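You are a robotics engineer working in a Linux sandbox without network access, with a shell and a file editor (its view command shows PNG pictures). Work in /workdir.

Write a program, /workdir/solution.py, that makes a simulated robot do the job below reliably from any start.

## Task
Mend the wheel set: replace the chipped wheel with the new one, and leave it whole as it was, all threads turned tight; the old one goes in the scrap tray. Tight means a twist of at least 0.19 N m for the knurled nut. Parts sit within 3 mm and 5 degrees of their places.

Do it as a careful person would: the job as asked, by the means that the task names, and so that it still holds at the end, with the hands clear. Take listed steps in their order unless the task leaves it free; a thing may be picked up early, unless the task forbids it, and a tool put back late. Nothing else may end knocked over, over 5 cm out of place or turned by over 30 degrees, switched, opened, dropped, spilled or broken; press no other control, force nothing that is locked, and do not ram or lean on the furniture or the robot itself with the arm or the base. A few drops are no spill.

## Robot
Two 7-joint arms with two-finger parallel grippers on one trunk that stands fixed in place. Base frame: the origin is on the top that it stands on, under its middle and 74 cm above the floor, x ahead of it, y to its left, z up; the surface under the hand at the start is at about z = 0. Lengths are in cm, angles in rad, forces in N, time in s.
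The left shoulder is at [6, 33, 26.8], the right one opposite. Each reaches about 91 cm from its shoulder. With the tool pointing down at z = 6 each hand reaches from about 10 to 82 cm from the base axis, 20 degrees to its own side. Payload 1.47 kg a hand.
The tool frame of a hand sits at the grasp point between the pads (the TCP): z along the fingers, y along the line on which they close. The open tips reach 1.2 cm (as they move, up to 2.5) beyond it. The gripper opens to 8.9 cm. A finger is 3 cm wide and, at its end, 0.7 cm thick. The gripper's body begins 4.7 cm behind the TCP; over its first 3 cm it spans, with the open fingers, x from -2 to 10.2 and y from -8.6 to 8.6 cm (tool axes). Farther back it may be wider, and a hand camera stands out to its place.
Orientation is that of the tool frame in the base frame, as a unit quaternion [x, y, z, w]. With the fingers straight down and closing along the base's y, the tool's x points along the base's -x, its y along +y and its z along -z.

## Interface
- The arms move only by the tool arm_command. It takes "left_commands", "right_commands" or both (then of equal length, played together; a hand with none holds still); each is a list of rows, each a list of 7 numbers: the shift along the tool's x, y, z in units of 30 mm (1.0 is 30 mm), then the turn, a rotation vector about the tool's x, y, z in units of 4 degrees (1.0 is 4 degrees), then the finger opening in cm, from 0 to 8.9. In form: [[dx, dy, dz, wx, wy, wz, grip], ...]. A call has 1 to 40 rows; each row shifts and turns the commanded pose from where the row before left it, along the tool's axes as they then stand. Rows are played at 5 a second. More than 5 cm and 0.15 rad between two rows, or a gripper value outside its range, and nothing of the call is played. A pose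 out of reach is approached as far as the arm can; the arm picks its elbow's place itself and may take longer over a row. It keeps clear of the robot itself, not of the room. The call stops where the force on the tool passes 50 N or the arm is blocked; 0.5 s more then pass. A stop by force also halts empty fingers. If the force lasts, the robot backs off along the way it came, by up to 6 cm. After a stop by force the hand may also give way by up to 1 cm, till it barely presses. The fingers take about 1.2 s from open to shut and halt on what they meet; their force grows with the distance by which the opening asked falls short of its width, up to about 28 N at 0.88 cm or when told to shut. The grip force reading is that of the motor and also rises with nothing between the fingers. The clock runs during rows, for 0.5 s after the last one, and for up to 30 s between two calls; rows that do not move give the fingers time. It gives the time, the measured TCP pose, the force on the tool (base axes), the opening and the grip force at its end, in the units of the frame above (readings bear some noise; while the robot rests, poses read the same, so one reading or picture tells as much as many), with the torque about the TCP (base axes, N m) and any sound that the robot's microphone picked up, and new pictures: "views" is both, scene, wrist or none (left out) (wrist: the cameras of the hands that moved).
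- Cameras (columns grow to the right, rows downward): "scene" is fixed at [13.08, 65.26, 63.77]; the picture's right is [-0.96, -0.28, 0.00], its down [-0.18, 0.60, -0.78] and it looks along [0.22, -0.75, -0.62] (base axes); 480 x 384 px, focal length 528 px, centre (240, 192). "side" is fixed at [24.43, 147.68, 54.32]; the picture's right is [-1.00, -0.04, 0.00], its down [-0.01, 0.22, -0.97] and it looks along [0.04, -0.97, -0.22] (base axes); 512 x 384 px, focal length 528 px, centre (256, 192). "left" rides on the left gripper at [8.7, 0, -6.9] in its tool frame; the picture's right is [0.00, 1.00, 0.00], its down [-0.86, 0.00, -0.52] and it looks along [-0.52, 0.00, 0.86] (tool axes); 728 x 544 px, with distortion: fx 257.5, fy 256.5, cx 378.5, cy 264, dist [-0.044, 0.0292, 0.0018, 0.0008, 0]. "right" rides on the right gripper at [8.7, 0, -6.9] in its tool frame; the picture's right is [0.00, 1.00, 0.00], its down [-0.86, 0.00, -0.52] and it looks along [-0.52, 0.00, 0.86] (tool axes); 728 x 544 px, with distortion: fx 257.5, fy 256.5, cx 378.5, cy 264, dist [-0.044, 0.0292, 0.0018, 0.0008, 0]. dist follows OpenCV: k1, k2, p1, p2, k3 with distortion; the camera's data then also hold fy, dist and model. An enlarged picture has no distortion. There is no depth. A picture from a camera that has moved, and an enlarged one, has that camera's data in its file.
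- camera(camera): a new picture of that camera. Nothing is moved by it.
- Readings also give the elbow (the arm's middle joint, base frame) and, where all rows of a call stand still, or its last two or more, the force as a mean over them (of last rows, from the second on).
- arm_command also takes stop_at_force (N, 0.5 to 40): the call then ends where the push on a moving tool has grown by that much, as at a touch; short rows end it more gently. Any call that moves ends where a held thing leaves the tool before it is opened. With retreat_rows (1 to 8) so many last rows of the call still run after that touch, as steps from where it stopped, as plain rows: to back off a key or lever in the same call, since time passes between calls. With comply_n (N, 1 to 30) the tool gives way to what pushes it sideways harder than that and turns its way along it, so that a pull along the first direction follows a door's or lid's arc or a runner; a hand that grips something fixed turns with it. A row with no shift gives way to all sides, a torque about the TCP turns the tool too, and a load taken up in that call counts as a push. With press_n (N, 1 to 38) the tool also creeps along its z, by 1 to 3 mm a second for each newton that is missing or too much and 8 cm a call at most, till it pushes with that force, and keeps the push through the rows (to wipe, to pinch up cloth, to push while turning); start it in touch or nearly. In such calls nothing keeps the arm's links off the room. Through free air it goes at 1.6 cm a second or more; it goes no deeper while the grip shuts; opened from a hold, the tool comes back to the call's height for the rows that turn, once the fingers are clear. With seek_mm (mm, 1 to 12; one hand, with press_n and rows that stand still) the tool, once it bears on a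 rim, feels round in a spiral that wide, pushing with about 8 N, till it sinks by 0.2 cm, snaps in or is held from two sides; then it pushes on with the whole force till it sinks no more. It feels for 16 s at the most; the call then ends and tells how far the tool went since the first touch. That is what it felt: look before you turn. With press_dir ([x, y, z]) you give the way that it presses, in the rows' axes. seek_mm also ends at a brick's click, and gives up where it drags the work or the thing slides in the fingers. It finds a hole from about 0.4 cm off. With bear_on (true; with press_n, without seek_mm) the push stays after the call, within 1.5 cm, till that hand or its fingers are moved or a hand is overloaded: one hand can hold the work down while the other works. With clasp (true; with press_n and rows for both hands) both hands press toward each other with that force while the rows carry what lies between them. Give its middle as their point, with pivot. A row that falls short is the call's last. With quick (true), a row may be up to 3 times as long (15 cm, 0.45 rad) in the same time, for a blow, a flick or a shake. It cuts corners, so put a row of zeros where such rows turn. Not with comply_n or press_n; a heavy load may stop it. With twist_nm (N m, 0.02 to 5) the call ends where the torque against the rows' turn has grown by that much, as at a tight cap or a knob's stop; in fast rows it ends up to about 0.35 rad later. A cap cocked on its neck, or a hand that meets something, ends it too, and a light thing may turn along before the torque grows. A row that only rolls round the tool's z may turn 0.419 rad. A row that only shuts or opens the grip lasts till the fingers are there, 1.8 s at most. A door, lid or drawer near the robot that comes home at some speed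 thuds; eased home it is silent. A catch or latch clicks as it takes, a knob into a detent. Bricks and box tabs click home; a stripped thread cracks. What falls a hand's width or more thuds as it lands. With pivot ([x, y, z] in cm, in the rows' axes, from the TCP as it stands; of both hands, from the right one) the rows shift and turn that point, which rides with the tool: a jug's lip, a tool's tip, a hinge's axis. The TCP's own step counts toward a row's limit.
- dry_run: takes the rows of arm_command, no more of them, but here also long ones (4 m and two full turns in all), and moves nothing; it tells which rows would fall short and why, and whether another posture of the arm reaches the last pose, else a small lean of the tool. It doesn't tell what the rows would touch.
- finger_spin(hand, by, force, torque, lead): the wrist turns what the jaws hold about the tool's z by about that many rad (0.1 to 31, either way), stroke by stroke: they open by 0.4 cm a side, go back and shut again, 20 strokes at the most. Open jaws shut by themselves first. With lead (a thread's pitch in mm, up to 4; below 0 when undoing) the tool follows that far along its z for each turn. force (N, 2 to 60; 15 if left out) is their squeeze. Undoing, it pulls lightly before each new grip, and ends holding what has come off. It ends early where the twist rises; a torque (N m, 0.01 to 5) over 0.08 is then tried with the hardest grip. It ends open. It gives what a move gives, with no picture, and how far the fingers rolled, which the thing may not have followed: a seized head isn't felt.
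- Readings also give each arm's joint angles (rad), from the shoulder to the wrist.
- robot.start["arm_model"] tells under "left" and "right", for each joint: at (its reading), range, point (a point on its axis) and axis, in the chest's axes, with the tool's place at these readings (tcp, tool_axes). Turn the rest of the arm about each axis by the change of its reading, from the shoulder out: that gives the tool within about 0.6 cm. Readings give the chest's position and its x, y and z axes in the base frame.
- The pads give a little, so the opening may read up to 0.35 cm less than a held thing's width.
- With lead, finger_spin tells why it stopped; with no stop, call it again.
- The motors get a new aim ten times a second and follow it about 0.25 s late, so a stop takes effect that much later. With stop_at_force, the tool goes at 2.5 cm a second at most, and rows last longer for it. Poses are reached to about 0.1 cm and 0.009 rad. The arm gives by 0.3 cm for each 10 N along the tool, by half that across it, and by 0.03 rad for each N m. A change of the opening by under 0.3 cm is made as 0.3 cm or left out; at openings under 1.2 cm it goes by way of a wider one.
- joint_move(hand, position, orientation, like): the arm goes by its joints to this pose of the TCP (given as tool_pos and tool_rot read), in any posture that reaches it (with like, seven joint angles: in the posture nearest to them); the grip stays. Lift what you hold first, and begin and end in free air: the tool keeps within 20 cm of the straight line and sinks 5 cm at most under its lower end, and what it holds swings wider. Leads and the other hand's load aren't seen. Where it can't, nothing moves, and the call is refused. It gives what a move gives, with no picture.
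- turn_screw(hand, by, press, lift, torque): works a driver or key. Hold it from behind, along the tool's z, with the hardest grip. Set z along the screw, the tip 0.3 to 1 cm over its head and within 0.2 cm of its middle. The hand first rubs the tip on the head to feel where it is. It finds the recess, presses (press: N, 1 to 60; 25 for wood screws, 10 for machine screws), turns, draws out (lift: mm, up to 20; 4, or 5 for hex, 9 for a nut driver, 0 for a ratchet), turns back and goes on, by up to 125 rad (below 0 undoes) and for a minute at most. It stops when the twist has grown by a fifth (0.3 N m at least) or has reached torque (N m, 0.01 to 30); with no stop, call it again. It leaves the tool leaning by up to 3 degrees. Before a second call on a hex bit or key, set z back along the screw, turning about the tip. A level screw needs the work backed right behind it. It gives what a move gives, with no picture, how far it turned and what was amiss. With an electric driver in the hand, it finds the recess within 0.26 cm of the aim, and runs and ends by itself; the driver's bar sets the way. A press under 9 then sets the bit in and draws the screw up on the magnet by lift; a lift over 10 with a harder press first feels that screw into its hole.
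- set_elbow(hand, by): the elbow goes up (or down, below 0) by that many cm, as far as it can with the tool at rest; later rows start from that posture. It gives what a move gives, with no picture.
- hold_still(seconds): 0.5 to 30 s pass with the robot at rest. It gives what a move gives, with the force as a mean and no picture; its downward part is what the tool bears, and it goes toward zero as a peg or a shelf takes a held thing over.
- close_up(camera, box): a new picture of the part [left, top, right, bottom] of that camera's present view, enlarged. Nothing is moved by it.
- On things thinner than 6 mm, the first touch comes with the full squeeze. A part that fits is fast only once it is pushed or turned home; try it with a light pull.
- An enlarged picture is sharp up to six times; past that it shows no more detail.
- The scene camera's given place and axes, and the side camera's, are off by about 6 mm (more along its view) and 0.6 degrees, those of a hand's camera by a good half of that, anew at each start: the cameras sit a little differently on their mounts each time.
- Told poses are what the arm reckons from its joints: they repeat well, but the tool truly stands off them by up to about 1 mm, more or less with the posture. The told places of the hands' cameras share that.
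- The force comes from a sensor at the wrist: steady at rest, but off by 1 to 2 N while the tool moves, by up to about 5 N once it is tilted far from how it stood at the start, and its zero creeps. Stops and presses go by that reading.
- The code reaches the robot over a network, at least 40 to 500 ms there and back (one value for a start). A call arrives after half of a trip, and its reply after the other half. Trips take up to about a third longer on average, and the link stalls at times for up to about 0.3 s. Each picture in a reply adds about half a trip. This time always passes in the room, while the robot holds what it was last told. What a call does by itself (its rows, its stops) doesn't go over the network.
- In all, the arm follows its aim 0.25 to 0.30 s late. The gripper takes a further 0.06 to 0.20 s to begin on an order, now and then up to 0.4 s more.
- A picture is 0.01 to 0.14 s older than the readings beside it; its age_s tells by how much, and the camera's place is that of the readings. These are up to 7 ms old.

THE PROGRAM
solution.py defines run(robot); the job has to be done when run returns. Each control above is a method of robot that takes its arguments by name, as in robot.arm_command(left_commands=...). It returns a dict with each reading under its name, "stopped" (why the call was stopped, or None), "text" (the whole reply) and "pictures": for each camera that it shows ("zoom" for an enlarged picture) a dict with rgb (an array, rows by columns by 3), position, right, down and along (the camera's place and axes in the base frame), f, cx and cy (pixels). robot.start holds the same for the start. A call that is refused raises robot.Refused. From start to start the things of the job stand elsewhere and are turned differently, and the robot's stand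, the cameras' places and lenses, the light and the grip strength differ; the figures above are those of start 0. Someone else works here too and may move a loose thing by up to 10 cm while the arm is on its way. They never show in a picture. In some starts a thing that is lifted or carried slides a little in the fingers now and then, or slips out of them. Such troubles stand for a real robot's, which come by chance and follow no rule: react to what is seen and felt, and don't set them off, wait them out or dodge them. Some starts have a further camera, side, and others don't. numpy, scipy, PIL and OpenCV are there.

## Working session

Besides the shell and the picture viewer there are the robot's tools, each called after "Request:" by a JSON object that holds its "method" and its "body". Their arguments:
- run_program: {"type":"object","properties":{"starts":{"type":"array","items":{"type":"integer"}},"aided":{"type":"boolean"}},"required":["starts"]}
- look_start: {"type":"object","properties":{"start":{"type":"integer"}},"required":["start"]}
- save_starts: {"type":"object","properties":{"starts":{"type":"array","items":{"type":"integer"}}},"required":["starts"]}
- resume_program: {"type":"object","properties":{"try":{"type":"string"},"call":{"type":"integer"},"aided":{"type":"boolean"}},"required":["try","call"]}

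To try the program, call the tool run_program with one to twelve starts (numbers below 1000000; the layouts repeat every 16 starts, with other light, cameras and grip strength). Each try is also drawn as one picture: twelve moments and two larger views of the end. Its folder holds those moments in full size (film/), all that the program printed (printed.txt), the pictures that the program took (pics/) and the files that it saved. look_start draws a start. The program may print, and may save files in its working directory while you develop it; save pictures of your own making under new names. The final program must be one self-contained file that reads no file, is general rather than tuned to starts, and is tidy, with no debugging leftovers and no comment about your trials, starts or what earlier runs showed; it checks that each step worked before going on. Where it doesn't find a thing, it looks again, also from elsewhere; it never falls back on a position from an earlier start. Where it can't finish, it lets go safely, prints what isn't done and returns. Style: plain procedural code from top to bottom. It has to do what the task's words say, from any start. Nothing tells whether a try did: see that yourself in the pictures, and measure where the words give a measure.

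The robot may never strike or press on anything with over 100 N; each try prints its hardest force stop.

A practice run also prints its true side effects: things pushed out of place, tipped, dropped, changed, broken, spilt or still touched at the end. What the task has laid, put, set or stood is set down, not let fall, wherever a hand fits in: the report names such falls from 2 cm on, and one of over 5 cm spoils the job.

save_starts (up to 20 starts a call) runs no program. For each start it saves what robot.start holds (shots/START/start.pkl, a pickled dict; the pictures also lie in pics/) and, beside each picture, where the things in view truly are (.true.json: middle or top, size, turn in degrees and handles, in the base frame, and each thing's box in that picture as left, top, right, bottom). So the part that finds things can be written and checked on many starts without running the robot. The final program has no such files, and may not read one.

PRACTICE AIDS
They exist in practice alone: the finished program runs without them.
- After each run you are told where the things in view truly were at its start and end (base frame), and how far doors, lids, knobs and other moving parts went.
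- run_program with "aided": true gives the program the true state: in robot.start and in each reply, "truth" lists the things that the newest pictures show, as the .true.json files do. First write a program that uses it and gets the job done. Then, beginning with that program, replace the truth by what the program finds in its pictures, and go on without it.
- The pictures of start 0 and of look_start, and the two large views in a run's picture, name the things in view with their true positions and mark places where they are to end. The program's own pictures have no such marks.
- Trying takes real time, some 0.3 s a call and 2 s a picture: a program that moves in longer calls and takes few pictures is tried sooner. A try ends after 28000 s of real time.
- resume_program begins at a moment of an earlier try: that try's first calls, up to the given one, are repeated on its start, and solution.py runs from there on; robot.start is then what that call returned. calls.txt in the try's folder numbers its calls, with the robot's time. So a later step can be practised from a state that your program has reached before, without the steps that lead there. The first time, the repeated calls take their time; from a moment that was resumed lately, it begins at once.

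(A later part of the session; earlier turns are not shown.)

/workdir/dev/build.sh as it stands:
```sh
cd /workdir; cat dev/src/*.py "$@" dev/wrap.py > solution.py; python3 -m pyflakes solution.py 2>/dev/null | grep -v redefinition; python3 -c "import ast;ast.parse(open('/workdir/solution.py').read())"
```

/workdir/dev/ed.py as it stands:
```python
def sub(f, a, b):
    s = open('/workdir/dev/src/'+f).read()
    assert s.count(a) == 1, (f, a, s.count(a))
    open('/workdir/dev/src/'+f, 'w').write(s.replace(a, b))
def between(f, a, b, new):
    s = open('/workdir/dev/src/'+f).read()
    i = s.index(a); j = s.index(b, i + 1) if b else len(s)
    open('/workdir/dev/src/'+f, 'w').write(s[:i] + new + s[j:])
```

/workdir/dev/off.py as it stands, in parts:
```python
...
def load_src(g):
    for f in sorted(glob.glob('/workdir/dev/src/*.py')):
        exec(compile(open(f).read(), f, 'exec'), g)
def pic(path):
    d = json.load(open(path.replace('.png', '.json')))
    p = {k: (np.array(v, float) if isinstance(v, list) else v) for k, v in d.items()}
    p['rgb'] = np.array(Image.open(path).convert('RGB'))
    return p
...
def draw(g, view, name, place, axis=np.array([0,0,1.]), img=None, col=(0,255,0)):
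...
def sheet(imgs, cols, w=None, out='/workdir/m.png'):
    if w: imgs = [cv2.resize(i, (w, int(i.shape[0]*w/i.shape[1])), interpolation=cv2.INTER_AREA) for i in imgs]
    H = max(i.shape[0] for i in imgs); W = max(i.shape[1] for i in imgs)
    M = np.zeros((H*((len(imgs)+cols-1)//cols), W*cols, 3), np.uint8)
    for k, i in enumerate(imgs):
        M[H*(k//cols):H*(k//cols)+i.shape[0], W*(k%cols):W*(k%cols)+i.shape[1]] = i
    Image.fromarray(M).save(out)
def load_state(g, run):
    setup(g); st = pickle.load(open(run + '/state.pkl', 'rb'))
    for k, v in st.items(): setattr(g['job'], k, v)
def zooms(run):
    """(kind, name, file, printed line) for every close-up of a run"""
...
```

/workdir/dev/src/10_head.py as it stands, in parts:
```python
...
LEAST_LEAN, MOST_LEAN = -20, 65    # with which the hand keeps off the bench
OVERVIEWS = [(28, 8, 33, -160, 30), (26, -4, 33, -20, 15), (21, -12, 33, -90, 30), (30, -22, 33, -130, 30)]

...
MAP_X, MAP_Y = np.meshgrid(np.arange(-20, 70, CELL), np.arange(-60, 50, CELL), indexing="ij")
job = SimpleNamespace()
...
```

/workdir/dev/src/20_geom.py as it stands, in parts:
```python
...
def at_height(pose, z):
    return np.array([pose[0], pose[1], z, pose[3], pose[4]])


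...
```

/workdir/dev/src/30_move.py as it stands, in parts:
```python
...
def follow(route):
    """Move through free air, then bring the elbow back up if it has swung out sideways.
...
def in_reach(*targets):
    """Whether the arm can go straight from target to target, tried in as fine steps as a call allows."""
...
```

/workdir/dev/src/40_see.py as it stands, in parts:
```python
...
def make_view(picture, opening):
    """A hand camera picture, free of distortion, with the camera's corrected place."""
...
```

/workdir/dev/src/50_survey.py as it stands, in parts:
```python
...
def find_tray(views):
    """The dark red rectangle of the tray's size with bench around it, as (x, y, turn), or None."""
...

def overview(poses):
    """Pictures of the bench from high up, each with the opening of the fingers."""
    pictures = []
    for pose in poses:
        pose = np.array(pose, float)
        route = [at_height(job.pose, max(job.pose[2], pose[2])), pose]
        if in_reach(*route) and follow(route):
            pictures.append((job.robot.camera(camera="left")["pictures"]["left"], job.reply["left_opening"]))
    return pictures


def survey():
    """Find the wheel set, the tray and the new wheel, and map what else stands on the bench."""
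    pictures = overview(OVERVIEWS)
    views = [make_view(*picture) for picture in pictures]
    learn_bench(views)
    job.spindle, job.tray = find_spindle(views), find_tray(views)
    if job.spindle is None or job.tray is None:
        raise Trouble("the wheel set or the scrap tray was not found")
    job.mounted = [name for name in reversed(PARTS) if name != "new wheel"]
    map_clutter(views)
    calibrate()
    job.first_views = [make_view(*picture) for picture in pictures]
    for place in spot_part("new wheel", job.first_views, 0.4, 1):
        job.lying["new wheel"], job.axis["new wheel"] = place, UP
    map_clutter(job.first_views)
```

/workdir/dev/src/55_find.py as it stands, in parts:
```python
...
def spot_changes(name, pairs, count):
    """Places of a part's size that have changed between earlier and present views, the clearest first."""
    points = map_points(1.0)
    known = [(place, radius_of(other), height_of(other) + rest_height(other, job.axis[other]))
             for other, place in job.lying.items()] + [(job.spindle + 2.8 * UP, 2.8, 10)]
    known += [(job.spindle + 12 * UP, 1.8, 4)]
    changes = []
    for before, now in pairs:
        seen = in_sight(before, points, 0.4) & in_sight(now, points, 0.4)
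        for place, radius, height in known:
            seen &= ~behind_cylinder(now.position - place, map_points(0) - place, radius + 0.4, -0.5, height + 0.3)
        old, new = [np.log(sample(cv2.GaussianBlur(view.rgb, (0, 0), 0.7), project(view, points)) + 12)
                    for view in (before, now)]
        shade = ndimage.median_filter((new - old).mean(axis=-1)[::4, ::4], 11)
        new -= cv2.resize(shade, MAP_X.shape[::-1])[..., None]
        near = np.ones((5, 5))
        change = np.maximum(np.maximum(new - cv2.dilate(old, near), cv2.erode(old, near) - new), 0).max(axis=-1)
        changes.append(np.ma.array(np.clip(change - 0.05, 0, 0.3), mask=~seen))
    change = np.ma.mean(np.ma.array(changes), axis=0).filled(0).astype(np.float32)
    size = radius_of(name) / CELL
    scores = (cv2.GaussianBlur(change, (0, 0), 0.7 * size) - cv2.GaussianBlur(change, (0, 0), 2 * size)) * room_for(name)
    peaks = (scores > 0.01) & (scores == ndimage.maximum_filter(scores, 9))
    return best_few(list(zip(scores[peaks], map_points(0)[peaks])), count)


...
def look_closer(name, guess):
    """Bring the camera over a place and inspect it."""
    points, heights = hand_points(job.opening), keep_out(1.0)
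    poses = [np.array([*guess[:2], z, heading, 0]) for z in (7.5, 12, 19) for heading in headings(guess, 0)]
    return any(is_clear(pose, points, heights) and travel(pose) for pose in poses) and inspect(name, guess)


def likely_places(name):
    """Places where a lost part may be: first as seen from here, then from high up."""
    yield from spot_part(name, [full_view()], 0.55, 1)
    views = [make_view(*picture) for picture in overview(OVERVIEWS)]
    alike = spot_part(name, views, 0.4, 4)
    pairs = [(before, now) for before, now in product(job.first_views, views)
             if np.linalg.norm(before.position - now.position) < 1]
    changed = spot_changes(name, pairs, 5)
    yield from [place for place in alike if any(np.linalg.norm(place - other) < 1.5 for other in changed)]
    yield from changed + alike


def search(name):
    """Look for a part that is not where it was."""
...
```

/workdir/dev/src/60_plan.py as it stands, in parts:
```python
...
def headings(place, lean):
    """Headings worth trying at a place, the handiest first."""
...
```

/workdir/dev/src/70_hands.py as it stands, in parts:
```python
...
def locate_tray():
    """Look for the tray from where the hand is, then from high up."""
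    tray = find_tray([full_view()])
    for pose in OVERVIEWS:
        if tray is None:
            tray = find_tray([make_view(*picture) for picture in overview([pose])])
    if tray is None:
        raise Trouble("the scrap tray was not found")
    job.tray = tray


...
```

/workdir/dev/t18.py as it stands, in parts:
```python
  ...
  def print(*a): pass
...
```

View /workdir/m.png

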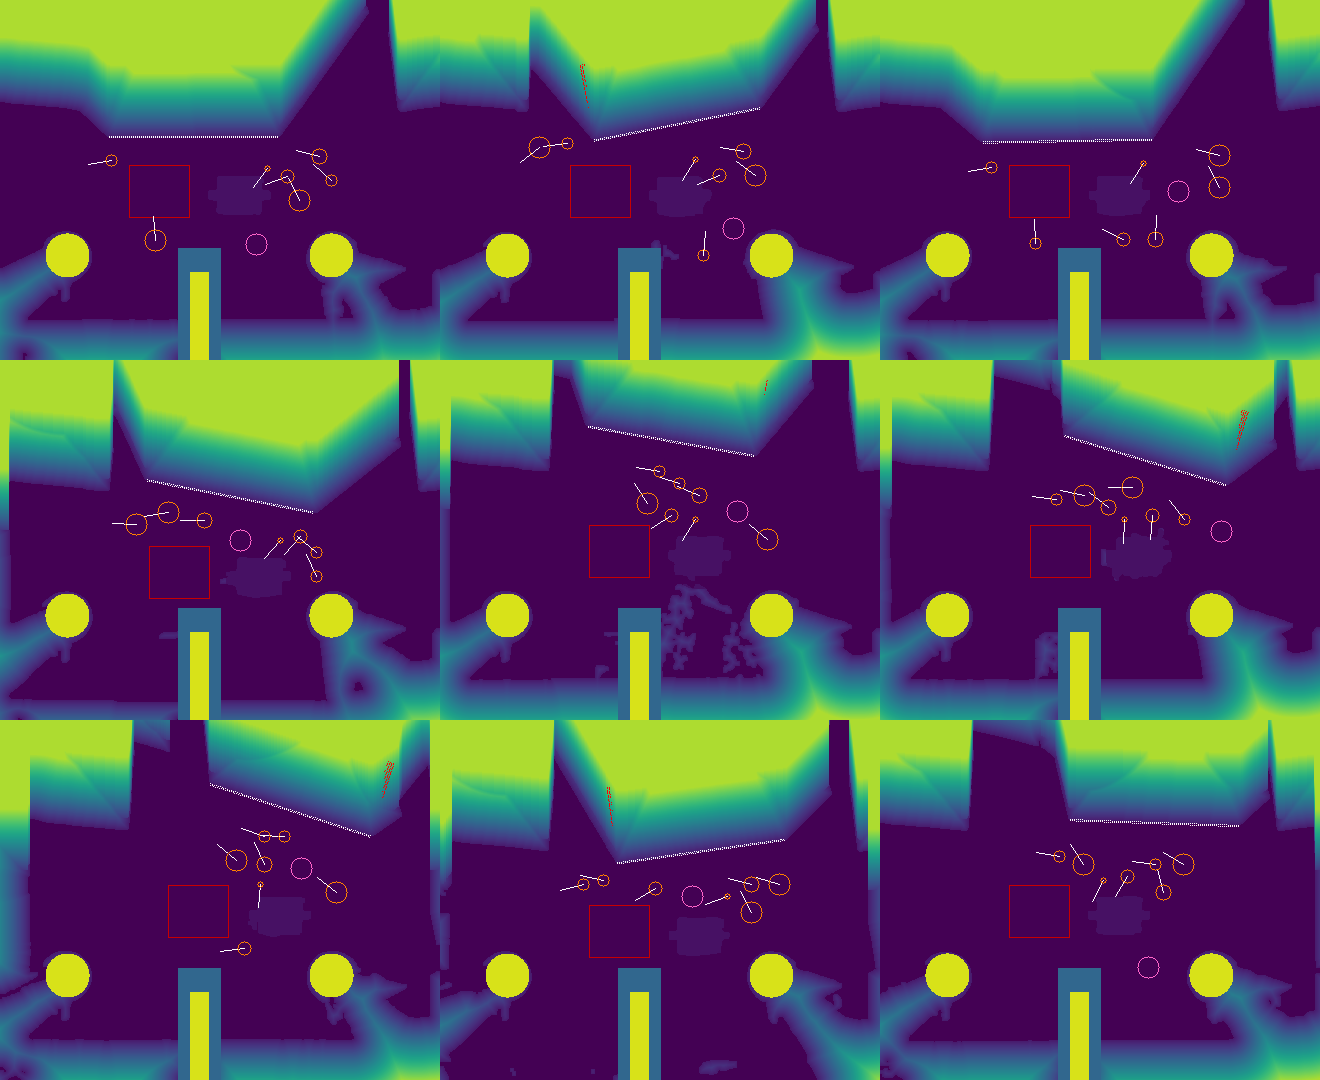

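```bash
cd /workdir/dev; cat > e1.py <<'EOF'
from ed import *
between('50_survey.py', 'def overview(poses):', 'def survey', '''def fly_to(pose):
    """Go to a high pose over the top of everything, for want of a map."""
    route = [at_height(job.pose, max(job.pose[2], pose[2])), pose]
    return in_reach(*route) and follow(route)


def overview(go):
    """Pictures of the bench from high up, each with the opening of the fingers."""
    return [(job.robot.camera(camera="left")["pictures"]["left"], job.reply["left_opening"])
            for pose in OVERVIEWS if go(pose)]


''')
sub('50_survey.py', 'pictures = overview(OVERVIEWS)', 'pictures = overview(fly_to)')
sub('10_head.py', 'OVERVIEWS = [(28, 8, 33, -160, 30), (26, -4, 33, -20, 15), (21, -12, 33, -90, 30), (30, -22, 33, -130, 30)]',
 'OVERVIEWS = np.array([(28, 8, 33, -160, 30), (26, -4, 33, -20, 15), (21, -12, 33, -90, 30), (30, -22, 33, -130, 30)], float)')
sub('55_find.py', 'overview(OVERVIEWS)]', 'overview(travel)]')
between('70_hands.py', '    for pose in OVERVIEWS:', '    if tray is None:\n        raise', '''    if tray is None:
        tray = find_tray([make_view(*picture) for picture in overview(travel)])
''')
sub('55_find.py', "    changes = []\n", "    change, counts = np.zeros(MAP_X.shape, np.float32), np.zeros(MAP_X.shape, np.float32)\n")
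between('55_find.py', "        change = np.maximum(np.maximum(new", "    size = ", '''        beyond = np.maximum(new - cv2.dilate(old, near), cv2.erode(old, near) - new).max(axis=-1)
        change += seen * np.clip(beyond - 0.05, 0, 0.3)
        counts += seen
    change /= np.maximum(counts, 1)
''')
sub('55_find.py', "    poses = [np.array([*guess[:2], z, heading, 0]) for z in (7.5, 12, 19) for heading in headings(guess, 0)]\n",
'''    poses = [np.array([*guess[:2], z, heading, lean]) for z, lean in product((7.5, 12, 19), (0, 45))
             for heading in headings(guess, lean)[:9]]
''')
EOF
python3 e1.py; rm e1.py; cd ..; sh dev/build.sh; sh dev/lg.sh 020_start77 182 262 150 | grep -v "dry NO" | grep -v "camera overview\|set_elbow\|onspindle" | head -40; sh dev/lg.sh 020_start59 108 130 150
```

```text
# 183 follow<travel<pick_up t362 [32.16, -24.03, 6.72] az-101/45 F [-0.3, 0.7, 1.4] Tz 0.06 o 7.32 0.1  
   inspect new wheel [ 33.56 -23.09   2.01] axis [-0.36  0.93  0.02] ev -13.8 support 0.11 True
# 185 camera full_view<likely_places<search
   ranked []
# 187 follow<overview<likely_places t371 [28.0, 8.08, 33.04] az-160/30 F [0.2, 0.1, 1.0] Tz 0.0 o 8.88 0.0  
# 190 follow<overview<likely_places t376 [25.94, -4.07, 33.03] az-20/15 F [0.3, 0.2, 0.6] Tz -0.01 o 8.88 0.1  
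# 194 follow<overview<likely_places t381 [20.95, -11.98, 32.99] az-90/30 F [-0.3, 0.4, 1.0] Tz 0.03 o 8.88 0.1  
# 197 follow<overview<likely_places t384 [29.97, -22.05, 33.09] az-130/30 F [0.3, 0.3, 0.9] Tz 0.01 o 8.88 0.1  
   ranked [(0.85, [37.8, -25.7, 0.0])]
   ranked [(0.16, [38.0, -25.2, 0.0]), (0.07, [23.8, -12.8, 0.0])]
# 236 follow<travel<look_closer t406 [23.69, -12.81, 12.05] az-99/0 F [0.5, -0.3, 0.8] Tz -0.01 o 8.88 0.0  
   inspect new wheel [ 22.49 -12.68   3.2 ] axis [-1.   -0.04  0.01] ev -4.5 support 0.34 True
   trouble the new wheel was not found
# 238 hold_still t412 [23.67, -12.74, 12.01] az-99/0 F [0.4, 0.1, 0.7] Tz -0.01 o 8.88 0.2  
# 240 follow<travel<spindle_heading t415 [21.18, -14.51, 20.11] az-108/45 F [-0.4, 0.4, 1.4] Tz 0.06 o 7.29 0.1  
# 243 rise<look_on_spindle<recover t417 [21.2, -14.42, 21.52] az-108/45 F [0.0, 0.6, 1.2] Tz 0.02 o 7.29 0.1  
# 246 recover t418 [21.18, -14.43, 21.53] az-108/45 F [-0.1, 0.7, 1.1] Tz 0.03 o 7.29 0.0  
# 247 camera full_view<likely_places<search
   ranked [(0.82, [37.9, -25.6, 0.0])]
# 249 follow<travel<look_closer t424 [37.93, -25.57, 7.61] az-61/0 F [0.3, 0.0, 0.8] Tz 0.0 o 8.88 0.1  
   inspect new wheel [ 37.84 -25.46  -0.  ] axis [-0.  0.  1.] ev 19.5 support 0.78 True
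# 252 follow<travel<pick_up t430 [37.9, -24.89, 6.68] az-96/45 F [-0.4, 0.9, 1.3] Tz 0.07 o 7.29 0.1  
   inspect new wheel [ 37.85 -25.48  -0.  ] axis [0. 0. 1.] ev 33.8 support 0.99 True
# 255 pick_up<fetch<put_on t433 [37.86, -24.94, 5.11] az-96/45 F [-0.1, 0.7, 1.1] Tz 0.04 o 7.29 0.1  
# 256 pick_up<fetch<put_on t435 [37.87, -24.87, 2.62] az-96/45 F [-0.2, 0.6, 1.6] Tz 0.04 o 7.29 0.0  
# 257 set_fingers<take_hold<pick_up t438 [37.87, -24.86, 2.62] az-96/45 F [-0.4, 0.9, 1.9] Tz 0.03 o 5.59 27.3  
# 258 rise<pick_up<fetch t439 [37.87, -24.9, 5.06] az-96/45 F [0.0, 0.6, 0.3] Tz 0.02 o 5.59 27.5  
# 260 follow<travel<spindle_heading t442 [21.16, -14.31, 19.16] az-108/45 F [-0.1, 0.4, 0.6] Tz 0.04 o 5.59 27.2  
   gauge new wheel shift [-0.05  0.06  0.1 ] world [-0.07 -0.02 -0.1 ] pitch 3.3 support 0.96
# 262 slide_on<put_on t444 [21.15, -14.33, 19.03] az-108/45 F [0.1, 0.4, 0.6] Tz 0.01 o 5.59 27.0  
   onspindle green wheel [21.06 -9.99  9.09] off [ 0.01 -0.02 -0.11] support 0.74 True
# 109 grip_on_spindle<take_off t200 [21.15, -9.4, 11.87] az-106/45 F [-1.3, 0.7, 1.0] Tz 0.16 o 7.27 0.0  
# 110 set_fingers<take_hold<grip_on_spindle t202 [21.2, -9.39, 11.9] az-106/45 F [-1.3, 0.7, 1.2] Tz 0.17 o 5.6 27.1  
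# 111 lift_off<take_off t204 [21.19, -9.44, 15.61] az-106/45 F [-1.3, 0.1, 0.9] Tz 0.14 o 3.53 0.9 stopped in row 8 : the held thing left the tool; th
   trouble the green wheel slipped out of the hand
# 112 set_fingers<let_go<release t206 [21.19, -9.43, 15.57] az-106/45 F [-1.3, 0.0, 0.8] Tz 0.14 o 7.33 0.1  
# 113 hold_still t208 [21.19, -9.43, 15.57] az-106/45 F [-1.3, 0.0, 0.8] Tz 0.14 o 7.33 0.2  
# 115 follow<travel<spindle_heading t209 [21.22, -9.42, 20.07] az-106/45 F [-1.4, 0.5, 0.5] Tz 0.16 o 7.33 0.1  
   onspindle green wheel [ 21.06 -10.01   9.  ] off [ 0.01 -0.04 -0.2 ] support 0.86 True
   onspindle green wheel [ 21.05 -10.01   9.01] off [ 0.   -0.04 -0.19] support 0.83 True
# 119 grip_on_spindle<take_off t214 [21.14, -9.45, 11.9] az-106/46 F [-1.5, 0.4, 0.6] Tz 0.16 o 7.33 0.0  
# 120 set_fingers<take_hold<grip_on_spindle t216 [21.17, -9.44, 11.89] az-106/46 F [-1.3, 0.8, 1.2] Tz 0.15 o 5.56 27.2  
# 121 lift_off<take_off t220 [21.23, -9.4, 19.29] az-106/45 F [-1.8, 0.1, -0.6] Tz 0.19 o 5.56 27.2  
   gauge green wheel shift [ 0.05  0.05 -0.01] world [-0.06 -0.02  0.04] pitch 3.0 support 0.94
# 124 follow<travel<set_down t223 [28.71, -38.04, 6.05] az-108/45 F [-1.7, 0.3, -0.2] Tz 0.19 o 5.56 27.0  
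   gauge green wheel shift [0.01 0.   0.  ] world [-0. -0.  0.] pitch 3.0 support 0.94
# 126 feel_down<set_down<put_aside t227 [28.69, -38.07, 2.72] az-107/45 F [-1.3, 0.4, 1.1] Tz 0.17 o 5.56 27.0 TOUCH 15  
   set_down green wheel [ 28.5  -38.61   0.07]
# 127 set_fingers<let_go<set_down t228 [28.65, -37.96, 2.72] az-107/45 F [-1.8, 0.3, 0.7] Tz 0.19 o 7.33 0.1  
# 128 rise<set_down<put_aside t230 [28.68, -37.94, 6.65] az-107/45 F [-1.8, 0.3, 0.6] Tz 0.2 o 7.33 0.1  
   inspect green wheel [ 28.48 -38.5    0.  ] axis [ 0. -0.  1.] ev 10.2 support 0.72 True
== take_off long spacer
```

```bash
cd /workdir; cat > dev/exp5.py <<'EOF'
import sys as _s
_play = play
_dropped = []
def play(poses, openings=None, **options):
    if not hasattr(job, "rng"):
        job.rng = np.random.default_rng(int(abs(job.robot.start["left_tool_pos"][0] * 1000 + job.robot.start["right_joint angles"][0] * 1000)) + int(job.robot.start["pictures"]["left"]["rgb"].sum() % 1000))
    if job.held: job.watch = job.held
    if job.held and _s._getframe(2).f_code.co_name == "follow" and len(poses) > 3 and _dropped.count(job.held) < 2 and job.rng.random() < 0.28:
        k = int(job.rng.integers(1, min(len(poses), 38)))
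        _dropped.append(job.held)
        print("!! DROP", job.held, poses[k])
        return _play(poses[:k + 2], [job.opening] * k + [job.width + 1.2] * len(poses[k:k + 2]))
    return _play(poses, openings, **options)
EOF
sh dev/build.sh dev/exp5.py
```

```text
(no output)
```

Request:
{"method": "run_program", "body": {"starts": [11,7,3,8,5,0], "aided": true}}

```text
start 11: the program ran to its end; ended at 887 s after 504 calls; force stops 0; side effects: none; picture: runs/021_start11/film.png
truly, at the start (base frame, cm): new wheel middle [22.1, -24.6, 0.8], turned 177.0 degrees; short spacer middle [21.0, -10.0, 5.0], turned -90.0 degrees; white wheel middle [21.0, -10.0, 6.4], turned -90.0 degrees; long spacer middle [21.0, -10.0, 8.2], turned -90.0 degrees; green wheel middle [21.0, -10.0, 10.0], turned -90.0 degrees; clamping flange middle [21.0, -10.0, 11.6], turned -90.0 degrees; knurled nut middle [21.0, -10.0, 13.3], turned -90.0 degrees; thread cap middle [21.0, -10.0, 15.2], turned -90.0 degrees; chipped wheel middle [21.0, -10.0, 3.6], turned -90.0 degrees; scrap tray top [22.0, 10.0, 0.4], turned -90.0 degrees; leaflet middle [44.2, 3.4, 13.3], turned -89.0 degrees; scrap tray middle [22.0, 10.0, 1.4], turned -90.0 degrees
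truly, at the end (base frame, cm): new wheel middle [21.0, -10.0, 3.6], turned 101.0 degrees; short spacer middle [21.0, -10.0, 5.0], turned -91.0 degrees; white wheel middle [21.0, -10.0, 6.4], turned -2.0 degrees; long spacer middle [9.9, 12.2, 1.0], turned 86.0 degrees; green wheel middle [21.0, -10.0, 8.0], turned -91.0 degrees; clamping flange middle [10.0, -19.0, 0.8], turned -165.0 degrees; knurled nut middle [10.0, -11.0, 0.8], turned 17.0 degrees; thread cap middle [28.1, -17.1, 0.9], turned -53.0 degrees; chipped wheel middle [22.0, 9.8, 1.2], turned 4.0 degrees; scrap tray top [22.0, 10.3, 0.4], turned -91.0 degrees; leaflet middle [44.2, 3.4, 13.3], turned -89.0 degrees; scrap tray middle [22.0, 10.3, 1.4], turned -91.0 degrees
!! DROP white wheel [  13.43    5.44   19.   -155.9    45.  ]
!! DROP white wheel [  21.19   -9.45   19.32 -105.77   45.  ]
!! DROP long spacer [  21.76   -6.16   19.29 -104.67   45.  ]
Stopped: the green wheel was not found.

start 7: the program ran to its end; ended at 756 s after 529 calls; force stops 0; side effects: gw long is still touched; gw chipped was dropped, not set down; chipped wheel was let fall 18 cm into its place; picture: runs/021_start7/film.png
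truly, at the start (base frame, cm): new wheel middle [8.9, -14.0, 0.8], turned 57.0 degrees; short spacer middle [21.0, -10.0, 5.0], turned -90.0 degrees; white wheel middle [21.0, -10.0, 6.4], turned -90.0 degrees; long spacer middle [21.0, -10.0, 8.2], turned -90.0 degrees; green wheel middle [21.0, -10.0, 10.0], turned -90.0 degrees; clamping flange middle [21.0, -10.0, 11.6], turned -90.0 degrees; knurled nut middle [21.0, -10.0, 13.3], turned -90.0 degrees; thread cap middle [21.0, -10.0, 15.2], turned -90.0 degrees; chipped wheel middle [21.0, -10.0, 3.6], turned -90.0 degrees; scrap tray top [22.0, 10.0, 0.4], turned -90.0 degrees; leaflet middle [45.2, 1.5, 13.3], turned -90.0 degrees; dressing stick carton middle [53.0, -57.0, 3.0], turned -83.0 degrees; scrap tray middle [22.0, 10.0, 1.4], turned -90.0 degrees
truly, at the end (base frame, cm): new wheel middle [21.0, -10.0, 3.6], turned 154.0 degrees; short spacer middle [21.0, -10.0, 5.0], turned -92.0 degrees; white wheel middle [21.0, -10.0, 6.4], turned -90.0 degrees; long spacer middle [15.8, -31.5, 1.5], turned -131.0 degrees; green wheel middle [21.0, -25.1, 0.8], turned -135.0 degrees; clamping flange middle [30.4, -29.8, 0.8], turned -93.0 degrees; knurled nut middle [27.0, -22.0, 0.8], turned 63.0 degrees; thread cap middle [28.1, -17.1, 0.9], turned -55.0 degrees; chipped wheel middle [21.0, 10.5, 1.2], turned 2.0 degrees; scrap tray top [22.1, 10.0, 0.4], turned -90.0 degrees; scrap tray middle [22.1, 10.0, 1.4], turned -90.0 degrees; leaflet middle [45.2, 1.5, 13.3], turned -90.0 degrees; dressing stick carton middle [53.0, -57.0, 3.0], turned -83.0 degrees
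!! DROP flange [  31.11  -29.24    6.7  -103.4    45.  ]
!! DROP chipped wheel [ 20.91  10.38  21.33 -10.73  27.5 ]
!! 294 follow<travel<pick_up None stopped in row 4 : the arm was blocked (arm near the robot's body); the commanded pose is now the me
!! 312 pick_up<fetch<put_on None stopped in row 1 : the arm was blocked (hand on the robot's body); the commanded pose is now the mea
!! 329 follow<travel<pick_up None stopped in row 4 : the arm was blocked (arm near the robot's body); the commanded pose is now the me
Stopped: there is no room to set the long spacer down.
The hand could not be taken clear: there is no room to set the long spacer down.

start 3: the program ran to its end; ended at 357 s after 200 calls; force stops 0; side effects: none; picture: runs/021_start3/film.png
truly, at the start (base frame, cm): new wheel middle [12.9, -23.2, 0.8], turned -68.0 degrees; short spacer middle [21.0, -10.0, 5.0], turned -90.0 degrees; white wheel middle [21.0, -10.0, 6.4], turned -90.0 degrees; long spacer middle [21.0, -10.0, 8.2], turned -90.0 degrees; green wheel middle [21.0, -10.0, 10.0], turned -90.0 degrees; clamping flange middle [21.0, -10.0, 11.6], turned -90.0 degrees; knurled nut middle [21.0, -10.0, 13.3], turned -90.0 degrees; thread cap middle [21.0, -10.0, 15.2], turned -90.0 degrees; chipped wheel middle [21.0, -10.0, 3.6], turned -90.0 degrees; scrap tray top [22.0, 10.0, 0.4], turned -90.0 degrees; leaflet middle [48.2, -7.5, 13.3], turned -79.0 degrees; dressing stick carton middle [53.0, -57.0, 3.0], turned -83.0 degrees; scrap tray middle [22.0, 10.0, 1.4], turned -90.0 degrees
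truly, at the end (base frame, cm): new wheel middle [12.9, -23.2, 0.8], turned -68.0 degrees; short spacer middle [21.0, -10.0, 5.0], turned -90.0 degrees; white wheel middle [21.0, -10.0, 6.4], turned -91.0 degrees; long spacer middle [26.6, -30.7, 1.6], turned 169.0 degrees; green wheel middle [31.2, -29.9, 0.8], turned -87.0 degrees; clamping flange middle [26.9, -23.0, 0.8], turned -109.0 degrees; knurled nut middle [31.0, -10.0, 0.8], turned 102.0 degrees; thread cap middle [28.0, -17.0, 0.9], turned -55.0 degrees; chipped wheel middle [21.0, -10.0, 3.6], turned -90.0 degrees; scrap tray top [22.0, 10.0, 0.4], turned -90.0 degrees; leaflet middle [48.2, -7.5, 13.3], turned -79.0 degrees; scrap tray middle [22.0, 10.0, 1.4], turned -90.0 degrees
!! DROP long spacer [  21.66  -13.87   20.3  -118.35   45.  ]
Stopped: the long spacer could not be gripped on the spindle.

start 8: the program ran to its end; ended at 898 s after 450 calls; force stops 0; side effects: none; picture: runs/021_start8/film.png
truly, at the start (base frame, cm): new wheel middle [24.8, -9.9, 0.8], turned 106.0 degrees; white wheel middle [16.0, -15.0, 6.4], turned -90.0 degrees; long spacer middle [16.0, -15.0, 8.2], turned -90.0 degrees; green wheel middle [16.0, -15.0, 10.0], turned -90.0 degrees; clamping flange middle [16.0, -15.0, 11.6], turned -90.0 degrees; knurled nut middle [16.0, -15.0, 13.3], turned -90.0 degrees; thread cap middle [16.0, -15.0, 15.2], turned -90.0 degrees; chipped wheel middle [16.0, -15.0, 3.6], turned -90.0 degrees; scrap tray top [17.0, 5.0, 0.4], turned -90.0 degrees; leaflet middle [45.2, -9.3, 13.3], turned -101.0 degrees; dressing stick carton middle [48.0, -62.0, 3.0], turned -83.0 degrees
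truly, at the end (base frame, cm): new wheel middle [16.0, -15.0, 3.6], turned 114.0 degrees; white wheel middle [16.0, -15.0, 6.4], turned -89.0 degrees; long spacer middle [16.0, -15.0, 8.2], turned -99.0 degrees; green wheel middle [16.0, -15.0, 10.0], turned -90.0 degrees; clamping flange middle [16.0, -15.0, 11.6], turned -89.0 degrees; knurled nut middle [16.0, -15.0, 13.3], turned 136.0 degrees; thread cap middle [16.0, -15.0, 15.2], turned -32.0 degrees; chipped wheel middle [17.2, 5.2, 1.2], turned -100.0 degrees; scrap tray top [17.0, 5.0, 0.4], turned -90.0 degrees; scrap tray middle [17.0, 5.0, 1.4], turned -90.0 degrees; leaflet middle [45.2, -9.3, 13.3], turned -101.0 degrees
!! DROP cap [ 23.53 -18.02  18.91 -71.24   0.  ]
!! 379 screw_down_nut<put_on nut stopped in row 15 : the torque grew by the amount asked; the commanded pose is now the measured one

start 5: the program ran to its end; ended at 635 s after 348 calls; force stops 0; side effects: none; picture: runs/021_start5/film.png
truly, at the start (base frame, cm): new wheel middle [25.7, -13.1, 0.8], turned -143.0 degrees; white wheel middle [16.0, -15.0, 6.4], turned -90.0 degrees; long spacer middle [16.0, -15.0, 8.2], turned -90.0 degrees; green wheel middle [16.0, -15.0, 10.0], turned -90.0 degrees; clamping flange middle [16.0, -15.0, 11.6], turned -90.0 degrees; knurled nut middle [16.0, -15.0, 13.3], turned -90.0 degrees; thread cap middle [16.0, -15.0, 15.2], turned -90.0 degrees; chipped wheel middle [16.0, -15.0, 3.6], turned -90.0 degrees; scrap tray top [17.0, 5.0, 0.4], turned -90.0 degrees; dressing stick carton middle [48.0, -62.0, 3.0], turned -83.0 degrees; leaflet middle [46.5, -13.9, 13.3], turned -82.0 degrees
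truly, at the end (base frame, cm): new wheel middle [16.0, -15.0, 3.6], turned -154.0 degrees; short spacer middle [16.0, -15.0, 5.0], turned -89.0 degrees; white wheel middle [34.5, -16.1, 2.8], turned -164.0 degrees; long spacer middle [30.1, 10.0, 1.0], turned -75.0 degrees; green wheel middle [22.0, -28.0, 0.8], turned -147.0 degrees; clamping flange middle [29.0, -28.0, 0.8], turned -81.0 degrees; knurled nut middle [28.0, -4.0, 0.8], turned 144.0 degrees; thread cap middle [26.1, -22.1, 0.9], turned -82.0 degrees; chipped wheel middle [17.3, 5.2, 1.2], turned -118.0 degrees; scrap tray top [17.0, 5.0, 0.4], turned -90.0 degrees; leaflet middle [46.5, -13.9, 13.3], turned -82.0 degrees; scrap tray middle [17.0, 5.0, 1.4], turned -90.0 degrees
!! 168 lift_off<take_off chipped wheel stopped in row 7 : the held thing left the tool; the commanded pose is now the measured one
!! DROP white wheel [  18.12  -17.29   19.28 -112.2    45.  ]
Stopped: the hand cannot get at the white wheel.

start 0: the program ran to its end; ended at 1076 s after 667 calls; force stops 0; side effects: none; picture: runs/021_start0/film.png
truly, at the start (base frame, cm): new wheel middle [11.8, -22.5, 0.8], turned 158.0 degrees; white wheel middle [21.0, -10.0, 6.4], turned -90.0 degrees; long spacer middle [21.0, -10.0, 8.2], turned -90.0 degrees; green wheel middle [21.0, -10.0, 10.0], turned -90.0 degrees; clamping flange middle [21.0, -10.0, 11.6], turned -90.0 degrees; knurled nut middle [21.0, -10.0, 13.3], turned -90.0 degrees; thread cap middle [21.0, -10.0, 15.2], turned -90.0 degrees; chipped wheel middle [21.0, -10.0, 3.6], turned -90.0 degrees; scrap tray top [22.0, 10.0, 0.4], turned -90.0 degrees; leaflet middle [55.9, -8.0, 13.3], turned -106.0 degrees; scrap tray middle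 [22.0, 10.0, 1.4], turned -90.0 degrees; dressing stick carton middle [53.0, -57.0, 3.0], turned -83.0 degrees
truly, at the end (base frame, cm): new wheel middle [21.0, -10.0, 3.6], turned 66.0 degrees; white wheel middle [21.0, -10.0, 6.4], turned -90.0 degrees; long spacer middle [34.1, -11.8, 1.6], turned -36.0 degrees; green wheel middle [21.0, -10.0, 8.0], turned -94.0 degrees; clamping flange middle [29.9, -5.0, 0.8], turned -117.0 degrees; knurled nut middle [28.0, -18.0, 0.8], turned 72.0 degrees; thread cap middle [31.1, -10.8, 0.9], turned 112.0 degrees; chipped wheel middle [22.3, 10.3, 1.2], turned -134.0 degrees; scrap tray top [22.0, 10.0, 0.4], turned -90.0 degrees; scrap tray middle [22.0, 10.0, 1.4], turned -90.0 degrees; leaflet middle [55.9, -8.0, 13.3], turned -106.0 degrees; blotter carton middle [53.0, 37.0, 3.5], turned -95.0 degrees
!! DROP cap [ 28.73  -6.62  18.92 -34.46   0.  ]
!! 88 lift_off<take_off nut stopped in row 6 : the held thing left the tool; the commanded pose is now the measured one
!! DROP long spacer [  34.54  -16.42   19.22 -135.76   45.  ]
!! DROP new wheel [  15.21  -18.01   19.2  -141.31   45.  ]
!! DROP long spacer [ 35.91 -16.99   7.44 -98.38  10.  ]
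Stopped: the green wheel was not found.
```

```bash
cd /workdir; for r in 11 3 0; do echo "== $r"; grep -A14 "DROP long" runs/021_start$r/log.txt | grep "onspindle\|DROP\|inspect" | cut -c1-150; done; echo; cat runs/02[01]_*/log.txt runs/018*/log.txt | grep "onspindle" | python3 -c "
import sys,re,collections
d=collections.defaultdict(list)
for l in sys.stdin:
    m=re.match(r'\s+onspindle ([a-z ]+) \[.*off \[(.*)\] support (\S+) (\w+)',l)
    d[m.group(1)].append((float(m.group(3)),m.group(4)[0]))
for k,v in d.items(): print(k,' '.join('%.2f%s'%(s,'' if c=='T' else 'f') for s,c in sorted(v)[:40] ))
"
```

```text
== 11
!! DROP long spacer [  21.76   -6.16   19.29 -104.67   45.  ]
   onspindle long spacer [21.02 -9.98  7.69] off [0.03 0.03 0.49] support 0.55 True
   onspindle long spacer [21.02 -9.97  7.69] off [0.03 0.04 0.49] support 0.54 True
# 282 close_up close_view<inspect<pick_up
== 3
!! DROP long spacer [  21.66  -13.87   20.3  -118.35   45.  ]
== 0
!! DROP long spacer [  34.54  -16.42   19.22 -135.76   45.  ]
!! DROP long spacer [ 35.91 -16.99   7.44 -98.38  10.  ]
# 379 close_up close_view<inspect<look_closer

cap 0.96 0.96 0.96 0.96 0.97 0.97 0.97 0.97 0.97 0.97 0.97 0.97 0.97 0.97 0.97 0.97 0.97 0.97 0.98 0.98 0.98 0.98 0.98 0.98 0.98 0.98 0.98 0.98 0.99 0.99 0.99 0.99 1.00
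nut 0.69 0.71 0.74 0.75 0.78 0.78 0.79 0.79 0.80 0.80 0.81 0.82 0.83 0.83 0.83 0.83 0.83 0.84 0.84 0.84 0.84 0.85 0.85 0.85 0.85 0.85 0.85 0.86 0.86 0.86 0.87 0.87 0.87 0.88 0.89 0.89 0.89 0.90 0.90 0.91
flange 0.19 0.20 0.25 0.35 0.87 0.88 0.89 0.89 0.89 0.89 0.90 0.90 0.90 0.92 0.92 0.93 0.93 0.93 0.93 0.94 0.94 0.95 0.96 0.96 0.97 0.97 0.97 0.97 0.97 0.98 0.98 0.98 0.98 0.98 0.99 0.99 0.99 1.00 1.00 1.00
green wheel 0.11 0.12 0.12 0.14 0.14 0.14 0.14 0.15 0.15 0.15 0.16 0.16 0.16 0.16 0.16 0.16 0.17 0.17 0.17 0.17 0.18 0.18 0.19 0.19 0.19 0.19 0.20 0.20 0.20 0.20 0.21 0.21 0.22 0.22 0.23 0.23 0.23 0.23 0.23 0.23
long spacer 0.51 0.52 0.52 0.52 0.53 0.53 0.54 0.54 0.54 0.54 0.54 0.55 0.72 0.72 0.72 0.73 0.76 0.78 0.83 0.83 0.85 0.88 0.89 0.90 0.90 0.91 0.92 0.92 0.93 0.93 0.94 0.94 0.94 0.94 0.95 0.96 0.96 0.96 0.97 0.97
white wheel 0.24f 0.27f 0.28f 0.30f 0.31f 0.32f 0.33f 0.35f 0.65 0.67 0.69 0.69 0.69 0.69 0.70 0.70 0.72 0.74 0.74 0.75 0.75 0.76 0.76 0.80 0.80 0.80 0.80 0.81 0.82 0.82 0.83 0.84 0.85 0.86 0.90 0.91 0.92 0.92 0.92 0.94
short spacer 0.83 0.83 0.86 0.87 0.87 0.87 0.88 0.90 0.90 0.91 0.91 0.92 0.92 0.92 0.93 0.94 0.95 0.95 0.95 0.95 0.95 0.95 0.96 0.96 0.98 0.98 0.99 0.99 1.00 1.00 1.00 1.00 1.00 1.00 1.00 1.00 1.00 1.00
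chipped wheel 0.69 0.70 0.70 0.70 0.70 0.71 0.71 0.73 0.73 0.74 0.74 0.75 0.75 0.75 0.76 0.77 0.78 0.78 0.79 0.87 0.93
new wheel 0.17f 0.17f 0.18f 0.19f 0.59 0.61 0.64 0.65 0.68 0.77 0.78 0.81 0.81 0.82 0.83 0.85 0.87 0.89 0.91 0.91 0.93 0.98 1.00
```

```bash
cd /workdir; cat > dev/t19.py <<'EOF'
import sys, time, re; sys.path.insert(0,'/workdir/dev')
from off import *
load_src(globals())
imgs=[]
want=[('021_start11','long spacer',0,0.6),('021_start3','long spacer',0,0.6),('020_start71','long spacer',0.6,1),('018_start60','long spacer',0.6,1),('020_start75','new wheel',0.5,0.66),('020_start75','white wheel',0.5,0.7),('020_start72','new wheel',0.5,0.66),('020_start83','new wheel',0.5,0.66),('020_start75','nut',0.5,0.7)]
for run,nm,lo,hi in want:
    run='/workdir/runs/'+run; load_state(globals(),run)
    for kind,name,f,line,o,l in zooms(run):
        if kind=='onspindle' and name==nm and lo<float(re.search(r'support (\S+)',line).group(1))<=hi:
            v=make_view(pic(f),o); g=np.array(re.search(r'\[([^]]*)\]',line).group(1).split(),float)
            imgs.append(draw(globals(),v,name,g)); print(run[-11:],line); break
sheet(imgs,3,480)
EOF
rm -f m.png; python3 dev/t19.py
```

```text
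021_start11    onspindle long spacer [21.02 -9.98  7.69] off [0.03 0.03 0.49] support 0.55 True
/021_start3    onspindle long spacer [21.04 -9.95  7.68] off [0.04 0.   0.48] support 0.53 True
020_start71    onspindle long spacer [ 21.02 -10.     7.63] off [ 0.02 -0.03  0.43] support 0.72 True
018_start60    onspindle long spacer [20.97 -9.97  6.97] off [-0.01 -0.   -0.23] support 0.94 True
020_start75    onspindle new wheel [ 20.95 -10.02   2.78] off [-0.04 -0.04 -0.02] support 0.61 True
020_start75    onspindle white wheel [ 20.99 -10.03   5.7 ] off [-0.01 -0.04  0.1 ] support 0.67 True
020_start72    onspindle new wheel [ 15.93 -15.04   2.73] off [-0.02 -0.03 -0.07] support 0.65 True
020_start83    onspindle new wheel [20.99 -9.94  2.68] off [-0.04 -0.04 -0.12] support 0.64 True
020_start75    onspindle nut [20.99 -9.96 12.55] off [-0.    0.03  0.05] support 0.69 True
```

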